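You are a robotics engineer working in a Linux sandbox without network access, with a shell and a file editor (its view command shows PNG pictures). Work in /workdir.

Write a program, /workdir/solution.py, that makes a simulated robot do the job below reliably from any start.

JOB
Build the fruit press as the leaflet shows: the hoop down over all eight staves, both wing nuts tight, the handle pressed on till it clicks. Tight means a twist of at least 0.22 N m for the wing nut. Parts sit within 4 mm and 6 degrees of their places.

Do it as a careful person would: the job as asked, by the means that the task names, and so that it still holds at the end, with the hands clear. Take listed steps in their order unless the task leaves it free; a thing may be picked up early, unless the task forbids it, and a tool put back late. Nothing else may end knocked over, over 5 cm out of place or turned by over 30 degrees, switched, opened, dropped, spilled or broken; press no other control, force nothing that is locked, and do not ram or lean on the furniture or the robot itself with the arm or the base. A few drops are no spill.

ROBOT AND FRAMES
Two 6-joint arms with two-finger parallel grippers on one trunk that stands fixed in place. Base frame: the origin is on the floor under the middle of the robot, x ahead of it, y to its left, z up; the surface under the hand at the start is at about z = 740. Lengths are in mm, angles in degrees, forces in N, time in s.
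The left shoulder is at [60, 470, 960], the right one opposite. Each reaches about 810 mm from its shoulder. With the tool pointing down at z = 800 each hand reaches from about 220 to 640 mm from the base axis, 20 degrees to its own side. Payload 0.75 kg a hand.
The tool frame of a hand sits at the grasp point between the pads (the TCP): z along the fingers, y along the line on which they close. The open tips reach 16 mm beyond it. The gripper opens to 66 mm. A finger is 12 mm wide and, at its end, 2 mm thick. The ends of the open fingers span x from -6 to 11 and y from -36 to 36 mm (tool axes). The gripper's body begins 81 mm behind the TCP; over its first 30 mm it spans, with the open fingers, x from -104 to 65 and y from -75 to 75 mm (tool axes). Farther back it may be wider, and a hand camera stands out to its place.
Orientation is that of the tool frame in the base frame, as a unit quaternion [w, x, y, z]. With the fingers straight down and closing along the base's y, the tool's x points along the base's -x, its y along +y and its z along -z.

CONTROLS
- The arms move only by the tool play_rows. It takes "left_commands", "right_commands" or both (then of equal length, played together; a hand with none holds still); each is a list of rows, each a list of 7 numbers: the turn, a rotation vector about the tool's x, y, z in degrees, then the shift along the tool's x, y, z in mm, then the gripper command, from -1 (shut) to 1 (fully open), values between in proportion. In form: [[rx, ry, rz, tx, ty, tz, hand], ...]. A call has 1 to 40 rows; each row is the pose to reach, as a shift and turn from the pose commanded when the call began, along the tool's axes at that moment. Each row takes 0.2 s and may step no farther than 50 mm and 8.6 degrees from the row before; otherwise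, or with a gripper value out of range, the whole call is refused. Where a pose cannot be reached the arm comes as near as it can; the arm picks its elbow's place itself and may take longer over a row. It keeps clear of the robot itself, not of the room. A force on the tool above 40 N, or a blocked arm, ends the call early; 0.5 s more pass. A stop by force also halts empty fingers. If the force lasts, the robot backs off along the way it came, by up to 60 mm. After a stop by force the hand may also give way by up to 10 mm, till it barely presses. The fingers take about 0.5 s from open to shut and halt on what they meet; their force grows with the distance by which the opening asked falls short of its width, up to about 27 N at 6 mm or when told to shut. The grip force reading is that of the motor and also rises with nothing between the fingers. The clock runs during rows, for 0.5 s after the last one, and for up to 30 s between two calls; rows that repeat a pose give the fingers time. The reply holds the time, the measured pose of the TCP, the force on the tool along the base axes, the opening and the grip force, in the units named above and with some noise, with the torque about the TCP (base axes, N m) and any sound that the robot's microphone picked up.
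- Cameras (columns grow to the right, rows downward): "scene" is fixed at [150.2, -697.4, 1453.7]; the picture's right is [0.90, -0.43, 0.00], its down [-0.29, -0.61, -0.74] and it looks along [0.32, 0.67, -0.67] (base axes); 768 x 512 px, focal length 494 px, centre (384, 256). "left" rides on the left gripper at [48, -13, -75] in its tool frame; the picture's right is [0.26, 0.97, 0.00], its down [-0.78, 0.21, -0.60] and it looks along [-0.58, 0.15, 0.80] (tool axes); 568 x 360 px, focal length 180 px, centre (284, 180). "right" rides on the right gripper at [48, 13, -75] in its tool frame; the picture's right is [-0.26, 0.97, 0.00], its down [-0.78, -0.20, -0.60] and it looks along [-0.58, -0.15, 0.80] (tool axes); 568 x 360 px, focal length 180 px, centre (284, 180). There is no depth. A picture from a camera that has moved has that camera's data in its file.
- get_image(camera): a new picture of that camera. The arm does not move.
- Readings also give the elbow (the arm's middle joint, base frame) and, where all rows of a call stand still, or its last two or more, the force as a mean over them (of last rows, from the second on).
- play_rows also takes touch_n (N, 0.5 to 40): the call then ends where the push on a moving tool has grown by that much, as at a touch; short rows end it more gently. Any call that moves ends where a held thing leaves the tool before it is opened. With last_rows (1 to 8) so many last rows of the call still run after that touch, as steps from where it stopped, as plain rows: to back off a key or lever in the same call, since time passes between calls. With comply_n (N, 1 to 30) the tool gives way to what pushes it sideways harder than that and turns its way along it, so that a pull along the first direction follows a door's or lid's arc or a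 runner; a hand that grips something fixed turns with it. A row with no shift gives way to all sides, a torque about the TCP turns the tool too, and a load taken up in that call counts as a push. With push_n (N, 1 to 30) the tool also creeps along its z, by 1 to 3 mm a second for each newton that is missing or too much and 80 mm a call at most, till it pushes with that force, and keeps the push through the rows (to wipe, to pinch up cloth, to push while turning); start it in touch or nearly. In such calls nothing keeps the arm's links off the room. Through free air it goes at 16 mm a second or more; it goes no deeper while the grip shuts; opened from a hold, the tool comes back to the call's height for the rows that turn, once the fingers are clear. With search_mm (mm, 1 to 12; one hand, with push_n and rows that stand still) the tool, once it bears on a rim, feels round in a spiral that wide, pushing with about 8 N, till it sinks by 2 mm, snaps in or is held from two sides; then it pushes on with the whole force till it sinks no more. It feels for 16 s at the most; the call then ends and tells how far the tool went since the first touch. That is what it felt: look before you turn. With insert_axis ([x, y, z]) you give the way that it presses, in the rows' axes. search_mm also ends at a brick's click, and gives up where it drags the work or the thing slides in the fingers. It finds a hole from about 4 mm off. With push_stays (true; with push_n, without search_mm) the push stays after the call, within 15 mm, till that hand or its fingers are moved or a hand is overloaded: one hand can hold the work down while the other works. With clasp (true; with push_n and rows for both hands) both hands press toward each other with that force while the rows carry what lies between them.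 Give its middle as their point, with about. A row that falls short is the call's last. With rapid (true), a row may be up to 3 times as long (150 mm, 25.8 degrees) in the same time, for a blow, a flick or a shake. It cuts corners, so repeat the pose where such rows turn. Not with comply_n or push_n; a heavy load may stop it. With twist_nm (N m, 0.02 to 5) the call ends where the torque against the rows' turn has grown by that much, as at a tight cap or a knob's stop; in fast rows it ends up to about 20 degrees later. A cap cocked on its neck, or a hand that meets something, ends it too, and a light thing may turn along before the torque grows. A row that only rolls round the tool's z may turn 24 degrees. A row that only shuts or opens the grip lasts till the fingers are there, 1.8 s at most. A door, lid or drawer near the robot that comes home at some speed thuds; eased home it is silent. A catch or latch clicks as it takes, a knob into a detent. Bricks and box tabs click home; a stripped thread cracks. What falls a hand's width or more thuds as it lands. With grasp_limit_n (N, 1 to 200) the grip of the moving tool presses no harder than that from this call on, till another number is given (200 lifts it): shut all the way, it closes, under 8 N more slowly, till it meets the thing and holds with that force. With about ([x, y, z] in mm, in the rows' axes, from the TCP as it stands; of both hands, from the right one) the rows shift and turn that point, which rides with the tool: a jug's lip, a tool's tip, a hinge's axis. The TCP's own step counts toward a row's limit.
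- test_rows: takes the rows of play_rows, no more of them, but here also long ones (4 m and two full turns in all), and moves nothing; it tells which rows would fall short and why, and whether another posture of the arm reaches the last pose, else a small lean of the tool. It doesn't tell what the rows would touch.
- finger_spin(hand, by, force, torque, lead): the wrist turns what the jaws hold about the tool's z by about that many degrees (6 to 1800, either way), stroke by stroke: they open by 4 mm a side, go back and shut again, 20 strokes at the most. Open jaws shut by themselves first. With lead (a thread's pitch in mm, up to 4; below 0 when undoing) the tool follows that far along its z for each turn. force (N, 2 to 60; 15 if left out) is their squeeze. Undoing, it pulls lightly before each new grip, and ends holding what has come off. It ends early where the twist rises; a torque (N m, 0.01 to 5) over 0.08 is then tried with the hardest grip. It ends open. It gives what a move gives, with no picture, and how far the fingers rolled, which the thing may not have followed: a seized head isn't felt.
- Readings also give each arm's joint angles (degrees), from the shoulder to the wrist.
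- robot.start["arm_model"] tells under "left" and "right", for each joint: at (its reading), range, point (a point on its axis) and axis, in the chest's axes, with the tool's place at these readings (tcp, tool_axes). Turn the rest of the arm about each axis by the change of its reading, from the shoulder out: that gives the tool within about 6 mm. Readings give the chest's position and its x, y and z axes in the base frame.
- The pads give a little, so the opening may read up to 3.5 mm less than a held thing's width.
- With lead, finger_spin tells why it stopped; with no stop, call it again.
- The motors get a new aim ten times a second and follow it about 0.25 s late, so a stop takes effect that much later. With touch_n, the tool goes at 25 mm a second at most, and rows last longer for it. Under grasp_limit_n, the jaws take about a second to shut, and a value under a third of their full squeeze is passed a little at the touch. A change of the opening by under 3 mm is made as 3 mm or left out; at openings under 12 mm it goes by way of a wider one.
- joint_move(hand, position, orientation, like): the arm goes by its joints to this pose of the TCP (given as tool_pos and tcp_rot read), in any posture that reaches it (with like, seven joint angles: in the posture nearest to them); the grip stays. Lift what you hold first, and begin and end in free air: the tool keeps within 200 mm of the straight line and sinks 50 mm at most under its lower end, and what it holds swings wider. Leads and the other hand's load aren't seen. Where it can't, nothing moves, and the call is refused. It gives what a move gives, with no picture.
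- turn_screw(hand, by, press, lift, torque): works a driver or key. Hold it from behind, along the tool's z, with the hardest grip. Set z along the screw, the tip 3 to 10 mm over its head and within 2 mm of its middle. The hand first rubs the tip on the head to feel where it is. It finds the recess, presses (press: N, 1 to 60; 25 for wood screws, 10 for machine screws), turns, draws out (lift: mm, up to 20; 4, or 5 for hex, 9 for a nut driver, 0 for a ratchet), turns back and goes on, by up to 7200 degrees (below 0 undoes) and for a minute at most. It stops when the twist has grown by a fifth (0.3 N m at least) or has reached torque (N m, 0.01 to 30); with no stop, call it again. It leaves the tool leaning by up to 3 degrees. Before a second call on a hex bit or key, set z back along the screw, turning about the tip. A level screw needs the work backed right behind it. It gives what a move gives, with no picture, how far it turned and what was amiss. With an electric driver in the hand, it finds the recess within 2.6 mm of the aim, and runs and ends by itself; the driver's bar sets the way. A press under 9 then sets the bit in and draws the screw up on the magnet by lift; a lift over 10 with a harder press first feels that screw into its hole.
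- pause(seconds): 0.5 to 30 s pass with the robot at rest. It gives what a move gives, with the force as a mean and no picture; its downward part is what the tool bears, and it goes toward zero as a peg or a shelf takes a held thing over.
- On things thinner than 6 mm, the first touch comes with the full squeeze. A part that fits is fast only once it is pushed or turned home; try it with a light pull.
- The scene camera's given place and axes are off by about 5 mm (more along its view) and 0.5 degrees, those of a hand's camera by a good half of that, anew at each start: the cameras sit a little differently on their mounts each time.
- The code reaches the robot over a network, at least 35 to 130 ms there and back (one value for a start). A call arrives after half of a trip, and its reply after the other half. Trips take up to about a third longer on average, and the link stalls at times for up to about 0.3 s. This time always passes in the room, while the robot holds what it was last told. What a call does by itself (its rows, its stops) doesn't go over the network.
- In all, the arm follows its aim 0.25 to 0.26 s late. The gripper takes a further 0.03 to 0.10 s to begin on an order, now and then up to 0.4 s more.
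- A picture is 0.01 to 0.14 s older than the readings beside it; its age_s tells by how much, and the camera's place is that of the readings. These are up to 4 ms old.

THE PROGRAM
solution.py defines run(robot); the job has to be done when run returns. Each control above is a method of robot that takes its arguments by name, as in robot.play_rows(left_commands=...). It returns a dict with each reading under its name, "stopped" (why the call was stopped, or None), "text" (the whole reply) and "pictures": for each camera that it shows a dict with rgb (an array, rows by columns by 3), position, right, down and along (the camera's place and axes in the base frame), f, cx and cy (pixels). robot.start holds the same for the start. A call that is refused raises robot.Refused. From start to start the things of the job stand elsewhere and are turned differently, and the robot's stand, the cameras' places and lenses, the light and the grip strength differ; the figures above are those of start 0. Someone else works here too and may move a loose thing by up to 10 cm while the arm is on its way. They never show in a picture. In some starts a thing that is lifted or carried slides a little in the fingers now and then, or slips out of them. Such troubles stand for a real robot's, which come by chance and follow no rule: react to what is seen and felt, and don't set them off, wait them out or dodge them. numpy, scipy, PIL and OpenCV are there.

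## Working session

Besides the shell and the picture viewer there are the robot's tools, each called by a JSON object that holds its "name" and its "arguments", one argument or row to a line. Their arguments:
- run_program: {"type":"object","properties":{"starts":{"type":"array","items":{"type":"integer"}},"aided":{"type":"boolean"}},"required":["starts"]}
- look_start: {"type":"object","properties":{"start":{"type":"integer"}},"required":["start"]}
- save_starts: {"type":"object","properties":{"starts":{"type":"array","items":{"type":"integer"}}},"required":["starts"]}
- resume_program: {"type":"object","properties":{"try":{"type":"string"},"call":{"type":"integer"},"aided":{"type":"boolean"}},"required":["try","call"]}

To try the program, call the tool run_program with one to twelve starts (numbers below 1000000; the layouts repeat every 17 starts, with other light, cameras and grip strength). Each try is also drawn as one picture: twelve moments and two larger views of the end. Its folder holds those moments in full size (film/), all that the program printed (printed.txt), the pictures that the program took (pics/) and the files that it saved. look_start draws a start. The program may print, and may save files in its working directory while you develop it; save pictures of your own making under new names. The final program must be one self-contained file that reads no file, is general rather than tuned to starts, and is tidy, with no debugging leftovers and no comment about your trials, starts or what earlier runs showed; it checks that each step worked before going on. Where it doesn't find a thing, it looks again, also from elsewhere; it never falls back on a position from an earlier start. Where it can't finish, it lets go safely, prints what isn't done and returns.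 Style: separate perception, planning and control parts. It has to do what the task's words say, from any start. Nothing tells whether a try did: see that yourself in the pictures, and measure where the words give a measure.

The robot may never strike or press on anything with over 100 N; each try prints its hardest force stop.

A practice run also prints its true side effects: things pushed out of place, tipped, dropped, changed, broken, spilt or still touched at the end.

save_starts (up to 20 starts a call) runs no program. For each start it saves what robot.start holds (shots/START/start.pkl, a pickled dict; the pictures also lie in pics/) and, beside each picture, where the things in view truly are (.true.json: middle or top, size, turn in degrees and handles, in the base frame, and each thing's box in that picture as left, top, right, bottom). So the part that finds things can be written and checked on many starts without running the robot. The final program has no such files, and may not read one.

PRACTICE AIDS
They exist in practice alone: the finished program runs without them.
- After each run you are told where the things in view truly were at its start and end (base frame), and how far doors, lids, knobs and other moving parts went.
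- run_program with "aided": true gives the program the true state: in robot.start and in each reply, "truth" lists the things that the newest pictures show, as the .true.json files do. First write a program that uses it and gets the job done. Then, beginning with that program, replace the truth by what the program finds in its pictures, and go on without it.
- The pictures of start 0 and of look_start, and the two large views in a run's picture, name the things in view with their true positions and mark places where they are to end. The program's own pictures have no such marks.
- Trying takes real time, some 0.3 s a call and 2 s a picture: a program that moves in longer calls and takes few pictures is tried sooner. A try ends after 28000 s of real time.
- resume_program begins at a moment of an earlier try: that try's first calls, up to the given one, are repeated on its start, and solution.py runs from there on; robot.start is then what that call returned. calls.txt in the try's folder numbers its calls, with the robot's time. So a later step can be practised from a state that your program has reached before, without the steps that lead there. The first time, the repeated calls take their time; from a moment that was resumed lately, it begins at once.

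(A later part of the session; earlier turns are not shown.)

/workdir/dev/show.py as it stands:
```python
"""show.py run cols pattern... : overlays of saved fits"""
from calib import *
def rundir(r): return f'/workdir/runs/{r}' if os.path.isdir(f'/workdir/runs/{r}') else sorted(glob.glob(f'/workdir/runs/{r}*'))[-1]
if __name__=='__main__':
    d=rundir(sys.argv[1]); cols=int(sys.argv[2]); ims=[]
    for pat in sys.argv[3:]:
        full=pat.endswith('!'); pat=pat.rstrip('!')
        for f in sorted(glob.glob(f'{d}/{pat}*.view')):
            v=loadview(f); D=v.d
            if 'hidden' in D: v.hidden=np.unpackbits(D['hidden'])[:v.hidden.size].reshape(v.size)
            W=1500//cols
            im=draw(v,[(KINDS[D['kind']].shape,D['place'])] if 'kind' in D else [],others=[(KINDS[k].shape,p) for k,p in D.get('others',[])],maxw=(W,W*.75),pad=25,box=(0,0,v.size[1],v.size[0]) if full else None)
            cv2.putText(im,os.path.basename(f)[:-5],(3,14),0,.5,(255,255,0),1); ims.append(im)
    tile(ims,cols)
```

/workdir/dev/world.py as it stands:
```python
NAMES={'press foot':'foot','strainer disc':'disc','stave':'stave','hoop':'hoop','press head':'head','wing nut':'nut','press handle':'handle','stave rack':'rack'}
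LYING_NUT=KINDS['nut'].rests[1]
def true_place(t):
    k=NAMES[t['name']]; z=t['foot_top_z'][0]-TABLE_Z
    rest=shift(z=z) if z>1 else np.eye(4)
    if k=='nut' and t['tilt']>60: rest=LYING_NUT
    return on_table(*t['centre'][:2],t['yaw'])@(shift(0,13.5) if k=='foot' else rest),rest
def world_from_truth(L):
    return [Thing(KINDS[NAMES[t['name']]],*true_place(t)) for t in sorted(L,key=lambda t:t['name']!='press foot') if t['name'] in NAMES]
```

```bash
cd /workdir && cat src/f_plan.py
```

```text
# =============================================================================
# Planning: clearances, grasps, routes, and where to draw the foot
# =============================================================================

TRAVEL_MARGIN, STOP_COST = 22.0, 5.0
STATION = (360.0, 0.0, 90.0)
STAND = np.array([(x - depth, y, z) for z in range(740, 951, 15) for x in [np.interp(z, (860, 950), (181, 135))]
                  for depth in (0, 25) for y in range(-600, 601, 15)], float)


def cloud_of(things):
    return np.vstack([STAND] + [apply(thing.place, thing.shape.cloud) for thing in things])


def arm_clearance(hand, joints, solid, cloud, limit):
    forearm = elbow_of(hand, joints) @ rot_y(joints[2] - CRANK)
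    return min(solid.clearance(forward(hand, joints), cloud, limit), FOREARM_SOLID.clearance(forearm, cloud, limit))


def posture_cost(hand, tools):
    """How awkward the worst of these poses is for the arm; infinite if one is out of reach."""
    reach = max(stretch(hand, tool) for tool in tools)
    if reach > FULL_REACH - 3:
        return np.inf
    joints = np.array([inverse(hand, tool) for tool in tools])
    if not all(allowed(row + way * 1.5) for row in joints for way in (-1, 1)):
        return np.inf
    strains = [(reach - 555) / 25, (reach - 578) / 5, (40 - joints[:, 4].min()) / 12,
               (np.abs(joints[:, 5]).max() - 130) / 30, np.abs(joints[:, 3]).max() / 70, (joints[:, 1].max() - 62) / 3,
               angle_between(tools[0][:3, 2], -UP) / 60]
    return (np.maximum(strains, 0) ** 2).sum()


class Berth:
    """A pose in which a thing may be left, on a base or on the table.  The base guides it from the height of entry."""

    def __init__(self, base, local, entry=0.0, cost=0.0):
        self.base, self.local, self.entry, self.cost = base, local, entry, cost
        self.lift = max(30.0, entry + 20)

    @property
    def place(self):
        return self.base.place @ self.local if self.base else self.local

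    def holds(self, thing):
        return thing.seat is self.base and norm(apply(self.place, thing.shape.centre) - thing.centre) < 12


def berths(kind, base, local, entry=0.0, cost=0.0):
    return [Berth(base, local @ same, entry, cost) for same in kind.symmetry]


def pockets(foot):
    return [berths(KINDS["stave"], foot, rot_z(-90) @ same @ shift(0, POCKET_RADIUS, FLOOR_Z), WALL_TOP - FLOOR_Z)
            for same in turns(8)]


def slots(rack):
    return [berths(KINDS["stave"], rack, slot, 14.5) for slot in RACK_SLOTS]


def all_holds(kind, wanted=None):
    """The cost of each hand's use of each wanted grasp."""
    return {(hand, grasp): grasp.cost for hand in HANDS for grasp in filter(wanted, kind.grasps)}


def shun(holds, failed, weight):
    """The holds, with those dearer that are like a stance that has failed."""
    def likeness(hand, grasp):
        angle = norm(turn_of(inv(grasp.tool) @ failed.grasp.tool))
        return (hand == failed.hand) * ((grasp.name == failed.grasp.name) + max(0, 2 - angle / 15))

    return {hold: cost + weight * likeness(*hold) for hold, cost in holds.items()}


def nearest_hand(point):
    return min(HANDS, key=lambda hand: norm(point - SHOULDER[hand]))


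class Stance:
    """The hand at a berth, to take or leave a thing there: whether it fits, and how wide it may open."""

    def __init__(self, hand, grasp, berth, taking):
        self.hand, self.grasp, self.berth, self.place = hand, grasp, berth, berth.place
        self.tilt, self.cost, self.opening = UPRIGHT if taking or grasp.tilt is None else grasp.tilt, np.inf, None
        if self.tilt is not UPRIGHT and (berth.base or self.place[2, 2] < 0.99):
            return
        self.tool = self.place @ self.tilt @ grasp.tool
        if self.tool[2, 2] < -0.4 and stretch(hand, self.tool) < FULL_REACH:
            self.tools = [self.tool, shift(z=berth.lift) @ self.tool]
            self.tools += [self.tool @ shift(z=-back) for back in (25, 55)]
            self.cost = berth.cost + posture_cost(hand, self.tools)

    def check(self, around, own):
        """Adds the cost of tight room, among the things around and at the part itself."""
        whole = np.vstack([around, apply(self.place @ self.tilt, own)])
        joints = [inverse(self.hand, tool) for tool in self.tools]
        shut = gripper_solid(self.hand, round(self.grasp.width))
        carried = arm_clearance(self.hand, joints[1], shut, around, 8)
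        best = np.inf
        for spare in (24, 16, 10, 7):
            opening = min(round(self.grasp.width) + spare, 66)
            solid = gripper_solid(self.hand, opening)
            room = min([carried] + [arm_clearance(self.hand, joints[k], solid, whole, 8) for k in (0, 2, 3)])
            cost = ((8 - room) / 3) ** 2 if room > 1.0 else np.inf
            if cost < best:
                best, self.opening = cost, opening
            if room >= 8 or carried <= 1.0:
                break
        self.cost += best
        return self


def cheapest(stances, around, own, bound=np.inf):
    """The cheapest of the stances that the hand has room for; None if there is none under the bound."""
    best, patience = None, 6
    for stance in sorted(stances, key=lambda stance: stance.cost):
        patience -= best is not None
        if stance.cost >= bound or patience < 0:
            break
        if stance.check(around, own).cost < bound:
            best, bound = stance, stance.cost
    return best


class Errand:
    """The ways to leave a thing at any of some berths: the best stance for each hand and grasp."""

    def __init__(self, kind, targets, around, holds):
        self.kind, self.around, self.ends = kind, around, []
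        for (hand, grasp), cost in holds.items():
            end = cheapest([Stance(hand, grasp, berth, False) for berth in targets], around, kind.shape.cloud)
            if end:
                end.cost += cost
                self.ends.append(end)
        self.ends.sort(key=lambda end: end.cost)

    def transfer(self, origins):
        """The cost and the two stances of the best way from one of these berths."""
        best = np.inf, None, None
        for end in self.ends:
            start = cheapest([Stance(end.hand, end.grasp, berth, True) for berth in origins],
                             self.around, self.kind.shape.cloud, best[0] - end.cost)
            if start:
                best = start.cost + end.cost, start, end
        return best


def plan_transfer(thing, targets, stops, others, last_holds, holds, content):
    """The first transfer on the best way to one of the targets; it is the only one if that costs less than content.

    stops gives berths at which the thing may change hands or grasps, in groups that differ only by its symmetry.
    """
    here = inv(thing.seat.place) @ thing.place if thing.seat else thing.place
    around, origins = cloud_of(others), berths(thing.kind, thing.seat, here, thing.entry)
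    errand = Errand(thing.kind, targets, around, last_holds)
    best = errand.transfer(origins)
    for _ in range(2):
        if best[0] < content:
            break
        onward = [(group, errand.transfer(group)[0]) for group in stops()]
        errand = Errand(thing.kind, [Berth(berth.base, berth.local, berth.entry, cost + STOP_COST)
                                     for group, cost in onward if cost < best[0] for berth in group], around, holds)
        best, content = min(best, errand.transfer(origins), key=lambda way: way[0]), 3 * content
    return best


def sweep(first, second, step=1.5):
    count = int(np.abs((second - first) * (1, 1, 1, 0.6, 0.6, 0.4)).max() / step) + 1
    return [first + (second - first) * (k + 1) / count for k in range(count)]


def postures_near(hand, joints, count):
    """Postures by which an arm may get away from this one: none, the plain ones, or so many chance ones."""
    if count != 1:
        return joints + np.random.default_rng(0).normal((0, -12, 5, 0, 0, 0), (8, 10, 15, 12, 15, 15), (count, 6))
    tool = forward(hand, joints)
    moves = [shift(z=50) @ tool, shift(z=100) @ tool, tool @ shift(z=-70)]
    moves += [shift(*side[:2, 0] * 30, 20) @ tool for side in turns(8)]
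    straight = [inverse(hand, moved) for moved in moves if reachable(hand, moved)]
    return straight + [np.clip(posture + (0, -angle, 0, 0, angle, 0), *(JOINT_RANGE + (1, -1)).T)
                       for posture in [joints] + straight[:3] for angle in (9, 18, 30)]


def plan_route(hand, start, goal, solid, cloud, widening):
    """Postures from start to goal that keep clear of the cloud, the more so the farther from the ends; or None."""
    ends = [(forward(hand, joints)[:3, 3], arm_clearance(hand, joints, solid, cloud, TRAVEL_MARGIN))
            for joints in (start, goal)]

    def clear(joints):
        point = forward(hand, joints)[:3, 3]
        margin = min([TRAVEL_MARGIN] + [room - 3 + widening * max(0, norm(point - end) - 25) for end, room in ends])
        return arm_clearance(hand, joints, solid, cloud, TRAVEL_MARGIN + 1) >= margin

    @functools.cache
    def free(first, second):
        steps = sweep(nodes[first], nodes[second])
        return all(clear(joints) for joints in steps[len(steps) // 2::6] + steps)

    nodes = [start, goal]
    for count in (0, 1, 150):
        nodes += [joints for end in (start, goal) for joints in postures_near(hand, end, count)
                  if allowed(joints) and joints[2] > CRANK + 15 and clear(joints)]
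        lengths = norm((np.array(nodes)[:, None] - nodes) * (1, 1, 1, 0.4, 0.4, 0.2), axis=-1) + 2
        for _ in range(400):
            before, route = dijkstra(lengths, indices=1, return_predecessors=True)[1], [0]
            while before[route[-1]] >= 0:
                route.append(before[route[-1]])
            shut = next((leg for leg in zip(route, route[1:]) if not free(*sorted(leg))), None)
            if len(route) == 1:
                break
            if not shut:
                return [nodes[k] for k in route[1:]]
            lengths[shut] = lengths[shut[::-1]] = 0
    return None


def handy_places(thing, hand, others, front, rest, keep_out=np.zeros((0, 2)), yaws=(0, 35, -35, 70, -70)):
    """Free places on the table from which a hand can take a thing with ease, each as a group of berths."""
    spots = np.array([(x, y) for x in range(290, 561, 15) for y in range(-555, 511, 15)], float)
    size = norm((apply(rest, thing.shape.vertices) - apply(rest, thing.shape.centre))[:, :2], axis=1).max()
    room = distance_map(np.vstack([cloud_of(others)[:, :2], keep_out]))[cells_of(spots)] - size
    reach = norm(spots - SHOULDER[hand][:2], axis=1)
    cost = ((np.maximum(70 - room, 0) / 20) ** 2 + (np.maximum(np.abs(reach - 420) - 70, 0) / 35) ** 2
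            + norm(spots - thing.centre[:2], axis=1) / 300 + (np.maximum(np.abs(spots[:, 1]) - 450, 0) / 70) ** 2)
    cost[(room < 20) | (reach > 600) | (spots[:, 0] - size < max(front + 25, 255))] = np.inf
    groups = []
    for _ in range(7):
        spot, least = spots[cost.argmin()], cost.min()
        for yaw in (yaws[:1] if len(thing.kind.symmetry) > 4 else yaws) if np.isfinite(least) else ():
            place = on_table(*spot, heading(spot - SHOULDER[hand][:2]) - 90 + yaw) @ rest
            place = shift(*(spot - apply(place, thing.shape.centre)[:2])) @ place
            groups.append(berths(thing.kind, None, place, 0, least + (wrap(yaw, 180) / 35) ** 2))
        cost[norm(spots - spot, axis=1) < 70] = np.inf
    return groups


def pinch_spots(points, centre):
    """Where the fingertips may close on points that are given in the tool's axes: spot, width and cost, best first."""
    x, z = (np.unique(np.round(points[:, ::2] / 4), axis=0) * 4).T[..., None]

    def span(wide, deep):
        inside = (np.abs(points[:, 0] - x) < wide) & (points[:, 2] < z + deep)
        return np.array([np.where(inside, points[:, 1], 1e4).min(1), np.where(inside, points[:, 1], -1e4).max(1)])

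    low, high = span(5, 0)
    wedge = np.abs(span(8, 4) - span(3, -4)).sum(0)
    spots, widths = np.c_[x, (low + high) / 2, z], high - low
    costs = (wedge / 6) ** 2 + (norm(spots - centre, axis=1) / 25) ** 2 + ((widths - 15) / 20) ** 2
    return [(spots[k], widths[k], costs[k]) for k in costs.argsort() if costs[k] < 20 and 8 < widths[k] < 50]


def rough_grasps(hand, thing):
    """Pinches from the side of a shoulder on whatever part of a thing comes between the pads."""
    cloud = apply(thing.place, thing.shape.cloud)
    for yaw, lean, roll in itertools.product((0, 20, -20), (0, 15, 30, 35, 40, 45, 50, 55), range(0, 360, 20)):
        axes = (rot_z(yaw) @ outward(hand, thing.centre, lean, roll))[:3, :3]
        fitting = []
        for spot, width, cost in pinch_spots(cloud @ axes, thing.centre @ axes):
            tool = pose(axes, axes @ (spot - FINGERTIP))
            if len(fitting) < 4 and stretch(hand, tool) < FULL_REACH - 3 and gripper_solid(
                    hand, round(width) + 12).clearance(tool, STAND, 8) > 3:
                slant = 8 * axes[2, 1] ** 2
                fitting.append(Grasp("rough", inv(thing.place) @ tool, width, lean, cost + slant, rough=True))
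        yield from fitting


def plan_fetch(thing, others, front):
    """The two stances by which the nearer hand gets a thing that none of its proper grasps reaches to a handy place."""
    hand, around, own = nearest_hand(thing.centre), cloud_of(others), thing.shape.cloud
    starts = [Stance(hand, grasp, Berth(None, thing.place, 0, grasp.cost), True) for grasp in rough_grasps(hand, thing)]
    places = [group[0] for group in handy_places(thing, hand, others, front, thing.rest, yaws=range(0, 360, 20))]
    start = cheapest(starts, around, own)
    return start, start and cheapest([Stance(hand, start.grasp, berth, False) for berth in places], around, own)


def parked(hand):
    return outward(hand, (235, -SENSE[hand] * 440, 1090))


def overlooking(point, target, roll=0.0):
    """The tool at a point, turned so that the target lies in the clear part of its camera's picture."""
    sight = np.asarray(target, float) - point
    lean = min(angle_between(sight, -UP) - 18, 35)
    return shift(*point) @ rot_z(heading(sight)) @ rot_y(-lean) @ POINTING_DOWN @ rot_z(roll)


def survey_poses(hand):
    """Poses high over the table from which a hand's camera sees all of its half and the middle."""
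    mirror = np.array([1, -SENSE[hand], 1])
    return [overlooking(point * mirror, (*target, TABLE_Z + 30) * mirror, roll) for point, target, roll in (
        ((300, 430, 1060), (450, 430), 0), ((420, 330, 1050), (660, 330), 0), ((480, 270, 1050), (500, -40), 25),
        ((300, 330, 1060), (480, 0), 0), ((330, 110, 1050), (520, -60), -30), ((290, 20, 1000), (500, -40), 20))]


def lookouts(hand, spot, cloud):
    """Poses from which a hand's camera sees a spot from near by, each from another side."""
    for side in (0, 55, -55):
        frame = shift(*spot) @ rot_z(heading(SHOULDER[hand] - spot) + side)
        for distance, height in sorted(itertools.product((70, 130, 200, 280), (130, 190, 260, 330)), key=norm):
            tool = overlooking(apply(frame, (distance, 0, height)), spot)
            if tool[0, 3] > 220 and posture_cost(hand, [tool]) < 5 and arm_clearance(
                    hand, inverse(hand, tool), gripper_solid(hand, 66), cloud, 40) > 30:
                yield tool
                break


def plain_pose(view, load, held, goal, solid, others, front):
    """A pose, at or near a goal, in which the hand's camera sees its load before a ground of another colour."""
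    hand, cloud = view.hand, cloud_of(others)
    patch = view.covered([(load.shape, view.tool @ held)], 8) > view.hidden
    floor = np.array(list(itertools.product(np.arange(front - 300, front, 8), range(-700, 700, 8), [TABLE_Z])))
    points = np.vstack([floor] + [apply(thing.place, thing.shape.cloud) for thing in others])
    weights = np.concatenate([np.full(len(floor), 3.0)] + [
        np.full(len(thing.shape.cloud), 1.0 if thing.colour == load.colour else 0.1) for thing in others])
    ways = [(clutter(view, patch, goal, points, weights) - 0.05, goal)]
    for x, y in itertools.product(range(280, 600, 45), range(-450, 451, 45)):
        spot = np.array([x, y, goal[2, 3]])
        swivel = heading(spot - SHOULDER[hand]) - heading(goal[:3, 3] - SHOULDER[hand])
        tool = shift(*spot) @ rot_z(swivel) @ pose(goal[:3, :3])
        detour = (norm(spot - view.tool[:3, 3]) + norm(spot - goal[:3, 3]) - norm((goal - view.tool)[:3, 3])) / 4000
        if detour < ways[0][0] and posture_cost(hand, [tool]) < 8:
            ways.append((clutter(view, patch, tool, points, weights) + detour, tool))
    return next(tool for _, tool in sorted(ways, key=lambda way: way[0])
                if tool is goal or arm_clearance(hand, inverse(hand, tool), solid, cloud, 30) > 25)


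def pressing_stance(handle):
    """The hand, and its pose on the handle, that sets the open fingertips on the middle line of the bar."""
    ways = []
    for grasp, same in itertools.product(pinch("bar", (0, 0, 16), 0, 0, 0, range(-30, 31, 2)), turns(2)):
        tips = apply(same @ grasp.tool, FINGERS[1].vertices * (1, 0, 1))
        local = shift(*(0, 0, 16) - tips[tips[:, 2].argmin()]) @ same @ grasp.tool
        tools = [shift(z=height) @ handle.place @ local for height in (0, 25)]
        ways += [(abs(grasp.lean) / 4 + posture_cost(hand, tools), hand, local) for hand in HANDS]
    return min(ways, key=lambda way: way[0])[1:]


FOOTPRINT = np.array([(0, 0, 86), (100, 0, 20), (-100, 0, 20), (0, 102, 14), (0, -102, 14),
                      *[(x, y, 16) for x in (-70, 70) for y in (-70, 70)]], float)
GRID_CORNER, GRID_SIZE, GRID_STEP = np.array([100.0, -700.0]), (200, 350), 4.0


def cells_of(points):
    cells = np.round((points[..., :2] - GRID_CORNER) / GRID_STEP).astype(int)
    return np.clip(cells[..., 0], 0, GRID_SIZE[0] - 1), np.clip(cells[..., 1], 0, GRID_SIZE[1] - 1)


def distance_map(points):
    """How far each spot of the table is from the nearest of the points, seen from above."""
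    free = np.ones(GRID_SIZE, np.uint8)
    free[cells_of(points)] = 0
    return cv2.distanceTransform(free, cv2.DIST_L2, 5) * GRID_STEP


def planar(place):
    return np.array([place[0, 3], place[1, 3], heading(place[:2, 0])])


def spots_on_foot(states, local):
    """Where points of the foot lie for each of its states (x, y, yaw)."""
    spots = (states[..., :1] + 1j * states[..., 1:2]
             + np.exp(1j * np.radians(states[..., 2:])) * (local[:, 0] + 1j * local[:, 1]))
    return np.stack([spots.real, spots.imag], -1)


def foot_room(states, distances):
    return (distances[cells_of(spots_on_foot(states, FOOTPRINT))] - FOOTPRINT[:, 2]).min(-1)


def swept(states):
    """Points round all that the foot covers in these states, with some room to spare."""
    edge = np.vstack([circle(radius + 8, 0, 24)[:, :2] + (x, y) for x, y, radius in FOOTPRINT] + [(0, 0)])
    return spots_on_foot(np.array(states), edge).reshape(-1, 2)


def softly(excess):
    return np.where(excess < 1.5, excess ** 2, 3 * excess - 2.25)


def station_cost(states, stave_hand, front):
    """How badly the foot stands for the work: both posts have to be in reach from straight above."""
    overhang = np.maximum(front + 26 - spots_on_foot(states, FOOTPRINT[-4:])[..., 0].min(-1), 0)
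    posts = spots_on_foot(states, np.array([(POST_X, 0), (-POST_X, 0)]))
    post_reach = np.minimum(*[norm(posts - SHOULDER[hand][:2], axis=-1) for hand in HANDS])
    cost = softly(np.maximum(post_reach - 520, 0) / 12).sum(-1) + (np.maximum(355 - states[..., 0], 0) / 8) ** 2
    for hand in HANDS:
        cost += softly(np.maximum(norm(states[..., :2] - SHOULDER[hand][:2], axis=-1) - 555, 0) / 25)
    toward = SHOULDER[stave_hand][:2] - states[..., :2]
    askew = wrap(np.degrees(np.arctan2(toward[..., 1], toward[..., 0])) - states[..., 2], 180)
    return cost + (np.maximum(np.abs(askew) - 10, 0) / 25) ** 2 + (overhang / 3) ** 2


def drawn(states, angles, ways, count):
    """The foot's states, 10 mm apart, as its rim is pinched at these angles and drawn these ways."""
    path = [states + 0.0 * np.stack([angles + ways] * 3, -1)]
    for _ in range(count):
        radial = np.radians(path[-1][..., 2] + angles)
        spin = 10 * np.sin(np.radians(ways) - radial) * RIM_RADIUS / (RIM_RADIUS ** 2 + 100.0 ** 2)
        path.append(path[-1] + np.stack([10 * np.cos(np.radians(ways)) + spin * RIM_RADIUS * np.sin(radial),
                                         10 * np.sin(np.radians(ways)) - spin * RIM_RADIUS * np.cos(radial),
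                                         np.degrees(spin)], -1))
    return np.stack(path, -2)


def best_rim_stance(foot, hand, angle, around):
    """The best pinch on the foot's rim at this angle; one that is skew to the rim slips more easily."""
    stances = []
    for skew, yaw in itertools.product((0, 7, 14, 21), (90, -90)):
        for grasp in pinch("rim", (0, 0, 0), yaw, 6, 5, range(-30, 31, 10), (skew / 6) ** 2, best=0):
            grasp.tool = rot_z(angle) @ shift(RIM_RADIUS, 0, RIM_TOP - 4) @ rot_y(skew) @ grasp.tool
            stances.append(Stance(hand, grasp, Berth(None, foot.place, 0, grasp.cost), True))
    return cheapest(stances, around, foot.shape.cloud)


def has_room(stance, place, around, margin):
    tool = place @ stance.grasp.tool
    return reachable(stance.hand, shift(z=40) @ tool) and reachable(stance.hand, tool) and arm_clearance(
        stance.hand, inverse(stance.hand, tool), gripper_solid(stance.hand, stance.opening), around, 20) > margin


def too_soft(hand, paths, angles, ways):
    """Where a pull runs too far across the line to the shoulder: an arm is soft that way, the more so far out."""
    radial = np.radians(paths[..., 2] + angles[..., None])
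    offsets = paths[..., 0] + 1j * paths[..., 1] + RIM_RADIUS * np.exp(1j * radial) - complex(*SHOULDER[hand][:2])
    across = np.abs(np.sin(np.angle(offsets) - np.radians(ways)[:, None]))
    return np.maximum.accumulate(across > (410 / np.abs(offsets)) ** 2, -1)


def plan_draw(foot, fixed, loose, stave_hand, front, vain):
    """The best next pull on the foot: its stance, the states on the way, and the things that lie in it; or None.

    Pinches like the vain ones are left out.
    """
    angles, ways = np.arange(0, 360, 10.0), np.arange(0, 360, 4.0)
    fixed = cloud_of(fixed)
    paths = drawn(planar(foot.place), angles[:, None], ways, 30)
    cost = station_cost(paths, stave_hand, front)
    cost[(cost > cost[0, 0, 0] - 1.5) | (np.arange(31) < 2)] = np.inf
    cost += 0.03 * np.arange(31)
    room = foot_room(paths, distance_map(fixed))
    cost[np.minimum.accumulate(room, -1) < min(25, room[0, 0, 0] - 2)] = np.inf
    touched = {}
    for thing in loose:
        room = foot_room(paths, distance_map(apply(thing.place, thing.shape.cloud)))
        touched[thing] = np.minimum.accumulate(room, -1) < min(22, room[0, 0, 0] - 2)
        cost += touched[thing] * {"nut": 0.3, "disc": 0.3}.get(thing.name, 4.0)
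    cost = np.array([np.where(too_soft(hand, paths, angles[:, None], ways), np.inf, cost) for hand in HANDS])
    for stance in vain:
        cost[HANDS.index(stance.hand), np.abs(wrap(angles - heading(stance.grasp.tool[:2, 3]))) < 25] = np.inf
    stances = {}
    while np.isfinite(cost.min()):
        side, row, way, count = np.unravel_index(cost.argmin(), cost.shape)
        if (side, row) not in stances:
            stance = stances[side, row] = best_rim_stance(foot, HANDS[side], angles[row], fixed)
            cost[side, row] += 0.6 * max(stance.cost - 5, 0) if stance else np.inf
            continue
        stance, path = stances[side, row], paths[row, way, :count + 1]
        cramped = [k for k, state in enumerate(path) if not has_room(stance, on_table(*state), fixed, 10)]
        if not cramped:
            return stance, path, [thing for thing in touched if touched[thing][row, way, count]]
        cost[side, row, np.arange(way - 2, way + 3) % len(ways), cramped[0]:] = np.inf
    return None
```

```bash
cd /workdir && cat src/h_control.py src/e_track.py
```

```text
# =============================================================================
# Control: the arms, the grippers and the cameras
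# =============================================================================

STIFFNESS = np.array([1.35, 3.5, 2.8, 0.6, 0.8, 0.3])   # of the joints, in N m for each degree
AIM_RANGE = np.array([[-70, 110], [-75, 69.7], [CRANK + 6, 170], [-130, 130], [5, 125.5], [-174, 174]])
MOST_TRIM = np.array([1.2, 2.2, 2.2, 2.5, 2.0, 2.0])
MOST_LAG = 74.0
TIGHT = 0.35                                            # N m beyond the friction of the wrist


class Trouble(Exception):
    """A step did not go as it should."""


class Stopped(Trouble):
    """A move ended early."""


class Misplaced(Trouble):
    """A thing does not lie as the plan took it to."""


class Unfinished(Exception):
    """The job cannot be carried on."""


class OutOfReach(Unfinished):
    """No hand can bring a thing where it should go."""


def tool_of(reply, hand):
    w, x, y, z = reply[hand + "_tcp_rot"]
    return pose(Rotation.from_quat([x, y, z, w]).as_matrix(), reply[hand + "_tool_pos"])


def true_tool(hand, joints, errors):
    """Where the tool is at these readings, given the errors of the joints, the stand and the tool."""
    return shift(*errors[6:9]) @ forward(hand, joints + errors[:6]) @ shift(*errors[9:])


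def lag_of(joints, way):
    """How far the aims lead the joints by weight and friction when these move up (1) or down (-1)."""
    load = 0.0025 * (1.2 * UPPER_ARM * math.sin(math.radians(joints[1] + CRANK))
                     + 0.7 * FOREARM * math.sin(math.radians(joints[1] + joints[2])))
    friction = np.array([0.12, 0.85 * max(load - 0.3, 0.1), 0.25, 0, 0, 0.1])
    return np.array([0, -0.3 - load, -0.35, 0, -0.15, 0]) + way * friction


class Arm:
    """One arm.  Poses are true ones, as far as the errors of its readings are known."""

    def __init__(self, robot, hand):
        self.robot, self.hand = robot, hand
        self.errors, self.trim, self.way = np.zeros(12), np.zeros(6), np.zeros(6)
        self.read(robot.start)
        self.aim = self.wanted = self.joints
        self.opening, self.load, self.adrift, self.heard = 66.0, None, False, ""
        self.grasp = self.held = self.mount = self.given_mount = None

    @property
    def tool(self):
        return true_tool(self.hand, self.joints, self.errors)

    @property
    def solid(self):
        """The gripper with what it holds."""
        if not self.load:
            return Solid(gripper_blocks(self.hand, self.opening))
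        carried = [(placed(self.held, block), 0.0) for block in self.load.shape.boxes]
        return Solid(gripper_blocks(self.hand, self.gap) + carried)

    @property
    def rolled(self):
        """The aim of the last joint, counted about the tool's z."""
        return SENSE[self.hand] * self.aim[5]

    @property
    def touching(self):
        return self.force[2] > 7.5

    @property
    def gave_way(self):
        """Whether the arm is far from its aim and yet does not strain toward it: the robot has dropped the aim."""
        lag = norm((forward(self.hand, self.aim - lag_of(self.aim, 0)) - forward(self.hand, self.joints))[:3, 3])
        return lag > 35 and norm(self.force) < 0.2 * (lag - 15)

    def joints_for(self, tool):
        return inverse(self.hand, shift(*-self.errors[6:9]) @ tool @ shift(*-self.errors[9:])) - self.errors[:6]

    def lead_for(self, force):
        """How far the aims have to lead the joints for the fingertips to push with this force."""
        return jacobian(self.hand, self.joints, FINGERTIP)[:3].T @ force / STIFFNESS

    def read(self, reply):
        self.reply, self.joints = reply, inverse(self.hand, tool_of(reply, self.hand))
        self.gap = max(reply[self.hand + "_finger_gap"], 0.0)
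        self.force = np.array(reply[self.hand + "_contact_force"])
        self.torque = reply[self.hand + "_wrist_torque"][2]

    def call(self, name, **arguments):
        try:
            self.read(getattr(self.robot, name)(**arguments))
        except self.robot.Refused as refusal:
            raise Trouble(f"{name} was refused: {refusal}") from refusal
        self.heard += str(self.reply.get("heard", ""))
        return self.reply

    def jump(self, joints):
        """Goes to a posture by the robot's own joint move, after which its aim is known exactly."""
        tool = forward(self.hand, joints)
        x, y, z, w = Rotation.from_matrix(tool[:3, :3]).as_quat().tolist()
        self.call("joint_move", hand=self.hand, position=tool[:3, 3].tolist(), orientation=[w, x, y, z],
                  like=list(self.reply[self.hand + "_joint angles"]))
        self.aim, self.wanted, self.trim, self.adrift = joints, self.joints, np.zeros(6), False

    def play(self, aims, **options):
        """Runs through the aims, one a row."""
        while aims:
            start, rows = inv(forward(self.hand, self.aim)), []
            for aim in aims[:40]:
                change = twist(start @ forward(self.hand, aim))
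                if rows and norm(change[3:]) > 172:
                    break
                rows.append([*change[3:].tolist(), *change[:3].tolist(), self.opening / 33.0 - 1])
            reply = self.call("play_rows", **{self.hand + "_commands": rows}, **options)
            self.aim, aims = aims[len(rows) - 1], aims[len(rows):]
            if reply["stopped"] or "out of reach" in reply["text"] or self.gave_way:
                self.aim, self.wanted, self.trim, self.adrift = self.joints, self.joints, np.zeros(6), True
                raise Stopped(reply["stopped"] or "the arm fell short of a pose")

    def follow(self, postures, stride=36.0, **options):
        """Runs through the postures on straight lines of the joints."""
        aims, last = [], self.aim
        for posture in np.clip(postures, *AIM_RANGE.T):
            for count in itertools.count(1):
                leg = [last + (posture - last) * k / count for k in range(count + 1)]
                tools = [forward(self.hand, joints) for joints in leg]
                steps = np.array([twist(inv(a) @ b) for a, b in zip(tools, tools[1:])])
                if norm(steps[:, :3], axis=1).max() < stride and norm(steps[:, 3:], axis=1).max() < 8.2:
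                    break
            aims, last = aims + leg[1:], posture
        self.play(aims, **options)

    def glide(self, postures):
        """Runs through postures at speed."""
        self.trim = 0.5 * self.trim
        legs = zip([self.joints] + postures, postures)
        self.follow([end + self.trim + lag_of(end, np.sign(end - start)) for start, end in legs])
        self.way = np.sign(postures[-1] - ([self.joints] + postures)[-2])
        self.wanted = postures[-1]
        self.trim += 0.4 * (self.wanted - self.joints)

    def step(self, target, gain=0.6, stride=12.0, **options):
        """Goes straight to a pose; the aim leads by the joints' friction and by what they have lagged so far."""
        start = true_tool(self.hand, self.wanted, self.errors)
        count = int(norm(target[:3, 3] - start[:3, 3]) / 25) + 1
        line = [self.joints_for(between(start, target, k / count)) for k in range(count + 1)]
        way = np.where(np.abs(line[-1] - self.joints) > 0.12, np.sign(line[-1] - self.joints), self.way)
        line = line if (way != self.way)[:3].any() and norm(target[:3, 3] - start[:3, 3]) > 6 else line[1:]
        self.follow([joints + self.trim + lag_of(joints, way) for joints in line], stride, **options)
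        self.wanted, self.way = line[-1], way
        self.trim = np.clip(self.trim + gain * (self.wanted - self.joints), -MOST_TRIM, MOST_TRIM)

    def haul(self, target, force):
        """Goes slowly to a pose against a force.  The aim must not lead too far, or the arm counts as blocked."""
        inward = unit((SHOULDER[self.hand] - target[:3, 3]) * (1, 1, 0))
        across = np.cross(UP, inward) * (force @ np.cross(UP, inward))
        self.wanted = self.joints_for(target)
        unloaded = self.wanted + lag_of(self.wanted, np.array([0, 1, 0, 0, 0, 0]))
        for share in np.linspace(0, 1, 11):
            aim = unloaded + self.lead_for(force - share * across)
            if norm((forward(self.hand, aim) - forward(self.hand, self.joints))[:3, 3]) < MOST_LAG:
                break
        self.follow([aim], stride=5)

    def miss(self, target, points=(FINGERTIP,)):
        """How far the worst of some points of the tool is from its place."""
        return max(apply(self.tool, points) - apply(target, points), key=norm)

    def settle(self, target, points=(FINGERTIP,), across=1.0, upward=2.0, tries=5):
        """Steps to a pose till some points of the tool are as near to their places as asked, or it touches."""
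        for _ in range(tries):
            self.step(target)
            miss = self.miss(target, points)
            if self.touching or norm(miss[:2]) < across and abs(miss[2]) < upward:
                break
        if norm(miss) > 18:
            self.adrift = True
            raise Trouble("the hand does not get to its place")

    def probe(self, start, target):
        """Goes from one pose to another by small steps, or till it touches."""
        count = int(norm((target - start)[:3, 3]) / 3.6) + 1
        for k in range(count):
            self.step(between(start, target, (k + 1) / count), gain=0.5)
            if self.touching:
                break

    def ease(self):
        """Aims where the arm is, so that it neither creeps nor presses."""
        self.wanted, self.trim, self.way = self.joints, np.zeros(6), np.zeros(6)
        self.follow([self.joints + lag_of(self.joints, self.way)])

    def grip(self, opening, **options):
        self.opening = float(np.clip(opening, 0, 66))
        self.play([self.aim] * 2, **options)
        return self.gap

    def roll(self, angle, stride, **options):
        """Turns the last joint alone."""
        count = math.ceil(abs(angle - self.rolled) / stride)
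        readings = np.linspace(self.aim[5], SENSE[self.hand] * angle, count + 1)[1:]
        self.play([np.r_[self.aim[:5], reading] for reading in readings], **options)
        self.wanted = np.r_[self.wanted[:5], self.aim[5]]

    def lift(self, height):
        tool = self.tool
        for step in (8, 18):
            self.step(shift(z=step) @ tool, stride=6)
        self.settle(shift(z=height) @ tool, across=8, upward=5, tries=3)

    def lower(self, tool, depth, points):
        """Goes down from a pose till it is that much lower, or firmly meets something."""
        for height in np.linspace(0, -depth, int(depth / 3.6) + 2)[1:]:
            target = shift(z=height) @ tool
            self.step(target, gain=0.5)
            if self.force[2] > 13 or self.miss(target, points)[2] > 6:
                return
        if self.miss(target, points)[2] > 2:
            self.step(target, gain=0.5)

    def release(self, opening):
        """Opens the fingers and draws them straight back."""
        self.ease()
        self.grip(opening)
        self.load, tool = None, self.tool
        self.step(tool @ shift(z=-22))
        self.step(tool @ shift(z=-55), stride=30)

    def withdraw(self):
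        """Gets a little clear of the work: upward with a load, backward without."""
        self.ease()
        for length in (40, 20):
            tool = shift(z=length) @ self.tool if self.load else self.tool @ shift(z=-length)
            if reachable(self.hand, tool):
                self.step(tool)
                break
        self.regain()

    def regain(self):
        """After a stop the robot's aim is known only roughly; in free air this makes it exact again."""
        if self.adrift:
            self.jump(self.joints + lag_of(self.joints, 0))

    def look(self):
        reply = self.robot.get_image(camera=self.hand)
        picture, self.heard = reply["pictures"][self.hand], self.heard + str(reply.get("heard", ""))
        self.joints = inverse(self.hand, camera_of(picture) @ inv(self.given_mount))
        view = View(picture, self.tool @ self.mount, self.tool, self.gap)
        view.hand, view.joints = self.hand, self.joints
        return view

    def find_mount(self):
        """Finds where the camera truly sits, from the fingers in its first picture."""
        view, tool = View(self.robot.start["pictures"][self.hand]), tool_of(self.robot.start, self.hand)
        self.given_mount = inv(tool) @ view.camera
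        fit = Fit([view], jaws_shape(self.gap), tool, spread(tool, (2.5, 2.5, 4), 0.3, view.camera),
                  blurs=(10, 7, 5, 3, 2, 1, 1))
        self.mount = inv(fit.place) @ view.camera
        return fit.support


def nearby(thing, things):
    return [(item.shape, item.place) for item in things if item is not thing and norm(item.centre - thing.centre) < 260]


def best_fit(view, shape, prior, covariance, others, starts, blurs, enough):
    """Fits from one start after another, till a fit is good enough."""
    best = None
    for start in starts:
        fit = Fit([view], shape, prior, covariance, others, start, blurs)
        if best is None or fit.support > best.support:
            best = fit
        if best.support > enough:
            break
    return best


def scattered(place, covariance, count):
    steps = np.random.default_rng(0).multivariate_normal(np.zeros(6), covariance, count)
    return [place] + [place @ untwist(step) for step in steps]


def track(view, thing, others, shifts=1.5, turns=0.4):
    """Fits a thing near where it is taken to be; the hand's own pose may be off by so much."""
    prior = thing.levelled()
    centre = shift(*thing.centre)
    covariance = (spread(prior, shifts, turns, view.tool)
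                  + spread(prior, (thing.doubt, thing.doubt, 0), (0, 0, 60 * thing.doubt / thing.shape.radius), centre))
    distance = norm(thing.centre - view.camera[:3, 3])
    reach = view.f * norm([thing.doubt / distance, shifts / distance, math.radians(turns)])
    starts = scattered(thing.place, covariance, 4)
    if reach > 4 and thing.colour in view.cues:
        starts.insert(0, slide_match(view, thing.shape, thing.place, int(3 * reach), thing.colour)[0])
    blurs = [blur for blur in (7.0, 4.5) if blur < 1.3 * reach] + [2.8, 1.6, 0.9]
    return best_fit(view, thing.shape, prior, covariance, others, starts, blurs, 0.62)


def track_resting(view, thing, others, **doubts):
    """The fit and the rest of a thing that may have rolled over; a wrong rest also shows as a wrong height."""
    def merit(pair):
        fit, twin = pair
        height = (apply(fit.place, twin.shape.centre) - apply(twin.levelled(), twin.shape.centre))[2]
        return fit.support - 0.004 * height ** 2 + 0.05 * (twin is thing)

    fit, twin = max([(track(view, twin, others, **doubts), twin) for twin in (thing, *thing.tumbled())], key=merit)
    return fit, twin.rest


def track_held(view, thing, held, give, others, slacks):
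    """Fits a thing in the fingers near a pose in the tool's frame; each slack lets it have slid farther."""
    prior, best = view.tool @ held, None
    for slack in slacks:
        covariance = slack ** 2 * spread(prior, give[:3], give[3:], view.tool @ shift(3, 0, 8))
        blurs = [blur for blur in (7.0, 4.5, 2.8) if blur < 5 * slack] + [1.6, 0.9]
        starts = scattered(prior, covariance, int(5 * slack))
        fit = best_fit(view, thing.kind.fitted, prior, covariance, others, starts, blurs, 0.7)
        if best is None or fit.shows(max(0.45, best.support + 0.12)):
            best = fit
        if best.shows(0.6):
            break
    return best


def track_spun(view, nut):
    """Fits a nut on its post, whichever way it has been turned: a rough search finds its hub, a fine one its wings."""
    def search(spots, step, blurs):
        starts = [spot @ rot_z(angle) for spot in spots for angle in range(0, 180, step)]
        return best_fit(view, nut.shape, nut.place, covariance, (), starts, blurs, 0.68)

    covariance = spread(nut.place, (nut.doubt, nut.doubt, max(nut.doubt, 1)), (1, 1, 200), shift(*nut.centre))
    aside = [shift(*side[:2, 0] * nut.doubt) @ nut.place for side in turns(4) if nut.doubt > 3]
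    rough = search([nut.place, *aside], 12, (4.5, 2.8, 1.6, 0.9)[nut.doubt < 1.5:])
    return search([rough.place], 5, (1.6, 0.9))


def sits_alike(thing, place):
    """Whether a seen pose is the thing's noted one, within what a picture can tell."""
    miss, change = apply(place, thing.shape.centre) - thing.centre, turn_of(inv(thing.place) @ place)
    tilt, yaw = thing.kind.play
    return norm(miss[:2]) < 3.5 and abs(miss[2]) < 4.5 and norm(change[:2]) < tilt and abs(change[2]) < yaw


def clutter(view, patch, tool, points, weights):
    """How much of a patch of a hand's view would be filled by points, 4 mm apart, if the tool were elsewhere."""
    points = apply(view.tool @ inv(tool), points)
    depths = apply(inv(view.camera), points)[:, 2]
    x, y = np.round(view.project(points)).astype(int).T
    inside = (depths > 20) & (x >= 0) & (y >= 0) & (x < view.size[1]) & (y < view.size[0])
    areas = weights[inside] * (4 * view.f / depths[inside]) ** 2
    return areas @ patch[y[inside], x[inside]] / (2 * patch.sum())
```

View /workdir/v/a.png

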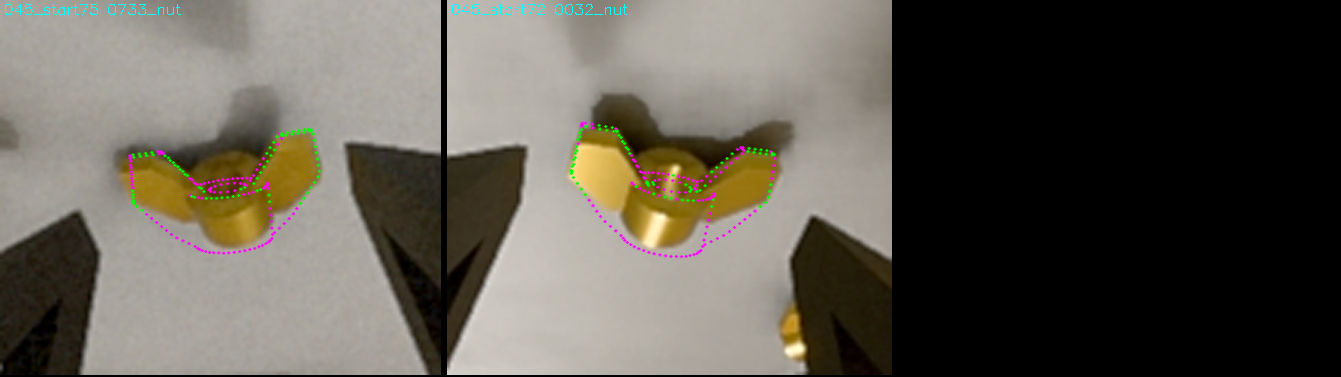

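```bash
cd /workdir/dev && cat devtools.py && cat t_nutstat.py && cat show2.py
```

```text
import pickle, time, os, glob, re
np.set_printoptions(precision=1, suppress=True, linewidth=200)
exec(open('/workdir/dev/world.py').read())
class Spy:
    """Wraps the robot: logs every call, keeps the newest truth."""
    def __init__(s, robot):
        global SPY; SPY=s
        s.r=robot; s.start=robot.start; s.Refused=robot.Refused; s.truth=robot.start.get('truth'); s.n=0; s.out=open('log.txt','w')
    def __getattr__(s, name):
        def f(**k):
            r=getattr(s.r,name)(**k); s.n+=1
            if 'truth' in r: s.truth=r['truth']
            extra=[l for l in r['text'].split('\n') if not re.match(r'(left|right)_|chest|t:|taken|(left|right) joints allow|stops so far|every row is in reach$',l)]
            keys=[k for k in r if not re.match(r'(left|right)[_ ]|chest|t$|text|stopped|pictures|truth|taken|stops so far',k)]
            if extra or keys: log('   #',name,extra,{k:r[k] for k in keys})
            return r
        return f
def log(*a): _print(SPY.n,*[round(float(x),2) if isinstance(x,(float,np.floating)) else x for x in a],file=SPY.out,flush=True)
_print=print
def print(*a): log('!!',*a); _print(SPY.n,*a,flush=True)
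def keep(view,name,**k):
    ok,png=cv2.imencode('.png',view.rgb.astype(np.uint8))
    pickle.dump(dict(png=png,camera=view.camera,tool=view.tool,gap=view.gap,f=view.f,middle=view.middle,hand=view.hand,joints=view.joints,truth=SPY.truth,**k),open(name+'.view','wb'))
def shape_name(s): return [k for k in KINDS if s in(KINDS[k].shape,KINDS[k].fitted)][0]
def tr(name,near):
    L=sorted([t for t in SPY.truth or [] if NAMES.get(t['name'])==name],key=lambda t:norm(t['centre']-near))[:1]
    return [(t['centre'],t['yaw'],t['tilt']) for t in L]
QUIET=[0]
def wrapf(owner,name,before=None,after=None,quiet=False):
    f=owner[name] if isinstance(owner,dict) else getattr(owner,name)
    def g(*a,**k):
        if before: before(*a,**k)
        QUIET[0]+=quiet
        try: r=f(*a,**k)
        finally: QUIET[0]-=quiet
        if after: after(r,*a,**k)
        return r
    if isinstance(owner,dict): owner[name]=g
    else: setattr(owner,name,g)
G=globals()
def a_track(f,view,thing,others,*a,**k):
    if QUIET[0]: return
    log('track',thing.name,f.support,int(f.seen),'moved',apply(f.place,thing.shape.centre)-thing.centre,turn_of(f.place@inv(thing.place)))
    keep(view,f'{SPY.n:04d}_{thing.name}',kind=thing.name,prior=thing.place,rest=thing.rest,doubt=thing.doubt,place=f.place,others=[(shape_name(s),p) for s,p in others],hidden=np.packbits(view.hidden))
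def a_held(f,view,thing,held,give,others,slacks):
    log('held',thing.name,f.support,int(f.seen),'slack',slacks[0],'lips moved',(apply(inv(view.tool)@f.place,thing.kind.lips)-apply(held,thing.kind.lips))[0],turn_of(inv(view.tool)@f.place@inv(held)),'at',apply(f.place,thing.shape.centre),tr(thing.name,thing.centre))
    keep(view,f'{SPY.n:04d}_held_{thing.name}',kind=thing.name,prior=view.tool@held,place=f.place,others=[(shape_name(s),p) for s,p in others])
def a_spun(f,view,nut,*a):
    log('spun',f.support,f.place[:3,3],heading(f.place[:2,0]),tr('nut',nut.centre)); keep(view,f'{SPY.n:04d}_spun',kind='nut',prior=nut.place,place=f.place,others=[])
def a_find(t,kind,views,things,**k):
    log('find',kind.name,len(views),t and (t.centre,round(heading(t.place[:2,0])),round(angle_between(t.place[:3,2],UP)),tr(kind.name,t.centre)))
    for v in views:
        if not hasattr(v,'kept'): v.kept=1; keep(v,f'{v.n:04d}_look')
def a_look(v,*a): v.n=SPY.n
wrapf(G,'track',after=a_track); wrapf(G,'track_held',after=a_held); wrapf(G,'track_spun',after=a_spun); wrapf(G,'find',after=a_find,quiet=True)
wrapf(G,'calibrate',after=lambda e,*a:log('errors',e),quiet=True); wrapf(Arm,'look',after=a_look)
def a_step(r,arm,target,*a,**k):
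    p=apply(arm.held,arm.load.kind.lips) if arm.load else [FINGERTIP]
    log('  step to',apply(target,p).mean(0),'miss',arm.miss(target,p),'F',arm.force,'gap',arm.gap)
wrapf(Arm,'step',after=a_step)
wrapf(Arm,'grip',after=lambda r,arm,o,**k:log('  grip',o,r))
wrapf(Arm,'roll',after=lambda r,arm,*a,**k:log('  roll',arm.rolled,SENSE[arm.hand]*arm.joints[5],'T',arm.torque,'F',arm.force,'z',apply(arm.tool,(0,0,16))))
wrapf(Arm,'haul',after=lambda r,arm,t,f:log('  haul',f,arm.force,apply(arm.tool,FINGERTIP)))
wrapf(Hands,'grasp',before=lambda H,t,s:log('== GRASP',t.name,s.hand,s.grasp.name,s.grasp.lean,s.grasp.width,'cost',s.cost,'open',s.opening,t.centre))
wrapf(Hands,'leave',before=lambda H,s:log('== LEAVE',s.berth.base and s.berth.base.name,'cost',s.cost,'open',s.opening,s.place[:3,3]))
def a_check(r,H,arm,t): log('== LEFT',t.name,t.centre,round(heading(t.place[:2,0])),tr(t.name,t.centre),'foot',tr('foot',t.centre))
wrapf(Hands,'check',after=a_check)
def save(J):
    H=J.hands; T=H.things
    things=[{**{k:v for k,v in t.__dict__.items() if k not in('kind','shape','seat','berths')},'seat':T.index(t.seat) if t.seat else None} for t in T]
    arms={h:{k:v for k,v in a.__dict__.items() if k not in('robot','load','grasp','reply')} for h,a in H.arms.items()}
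    pickle.dump(dict(things=things,arms=arms,front=H.front,steps=len(J.steps),n=SPY.n),open(f'ckpt_{SPY.n}.pkl','wb')); log('checkpoint')
wrapf(G,'plan_transfer',before=lambda *a:(save(JOB) if SPY.n!=getattr(JOB,'saved',0) and not any(x.load for x in JOB.hands.arms.values()) else 0,setattr(JOB,'saved',SPY.n)))
wrapf(Job,'persist',before=lambda J,step:(log('===== STEP',step.__name__),J.hands.things and save(J)))
wrapf(Hands,'enter',after=lambda r,H,arm,s,n:r or log('== NOT IN',arm.load.name,apply(arm.tool@arm.held,arm.load.kind.lips)-apply(s.berth.place,arm.load.kind.lips)))
wrapf(Hands,'press',before=lambda *a:save(JOB),after=lambda r,H,t:log('pressed',t.place[:3,3],t.seat.place[:3,3],tr('handle',t.centre),tr('head',t.centre)))
wrapf(Hands,'screw',before=lambda *a:save(JOB)); wrapf(Hands,'draw',before=lambda *a:save(JOB))
def run(robot):
    global JOB
    robot=Spy(robot)
    if robot.start.get('t',9)<1: JOB=Job(robot)
    else:
        d=pickle.load(open('/workdir/runs/'+open('/workdir/dev/resume.txt').read().strip(),'rb')); SPY.n=d['n']
        Arm.__init__=lambda s,r,h:s.__dict__.update(d['arms'][h],robot=r,load=None,grasp=None)
        JOB=Job(robot); H=JOB.hands; H.front=d['front']; JOB.steps=JOB.steps[-d['steps']:]
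        H.things=[Thing(KINDS[t['name']],t['place']) for t in d['things']]
        for t,p in zip(H.things,d['things']): t.__dict__.update(p); t.seat=None if p['seat'] is None else H.things[p['seat']]
    t0=time.process_time()
    try: JOB.run()
    finally: log('cpu',time.process_time()-t0)
import re,glob,collections,sys
S=collections.defaultdict(collections.Counter); R=[]
for f in sorted(glob.glob('/workdir/runs/04[1-9]_start*/log.txt')+glob.glob('/workdir/runs/05*_start*/log.txt')):
    L=open(f).read().split('\n'); cur=None
    for l in L:
        m=re.match(r'(\d+) == GRASP nut (\w+) (\w+) (-?\d+) .*open (\d+)',l)
        if m: cur=(m[3],int(m[4]),m[1],m[5]); gap=None; continue
        if not cur: continue
        g=re.match(r'\d+ +grip 0 ([\d.]+)',l)
        if g: gap=g[1]
        if '== LEAVE' in l: S[cur[0]]['ok']+=1; R.append((cur,'ok',gap,f.split('/')[3])); cur=None
        elif '!!' in l: k=l.split('again: ')[-1][:28]; S[cur[0]][k]+=1; R.append((cur,k,gap,f.split('/')[3])); cur=None
for k in S: print(k,dict(S[k]))
for c,k,g,r in R:
    if c[0]=='rolled' and ('ok' in k or 'fingers' in k): print(r[2:],c[2],'lean',c[1],'open',c[3],k[12:22] or k,g,end=' | ')
"""show2.py cols run:pattern[!] ... : overlays of saved fits from several runs"""
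from calib import *
from show import rundir
cols=int(sys.argv[1]); ims=[]
for a in sys.argv[2:]:
    r,pat=a.split(':'); d=rundir(r)
    full=pat.endswith('!'); pat=pat.rstrip('!')
    for f in sorted(glob.glob(f'{d}/{pat}*.view')):
        v=loadview(f); D=v.d
        if 'hidden' in D: v.hidden=np.unpackbits(D['hidden'])[:v.hidden.size].reshape(v.size)
        W=1500//cols
        im=draw(v,[(KINDS[D['kind']].shape,D['place'])] if 'kind' in D else [],others=[(KINDS[k].shape,p) for k,p in D.get('others',[])],maxw=(W,W*.75),pad=40,box=(0,0,v.size[1],v.size[0]) if full else None)
        cv2.putText(im,r+' '+os.path.basename(f)[:-5],(3,14),0,.5,(255,255,0),1); ims.append(im)
tile(ims,cols)
```

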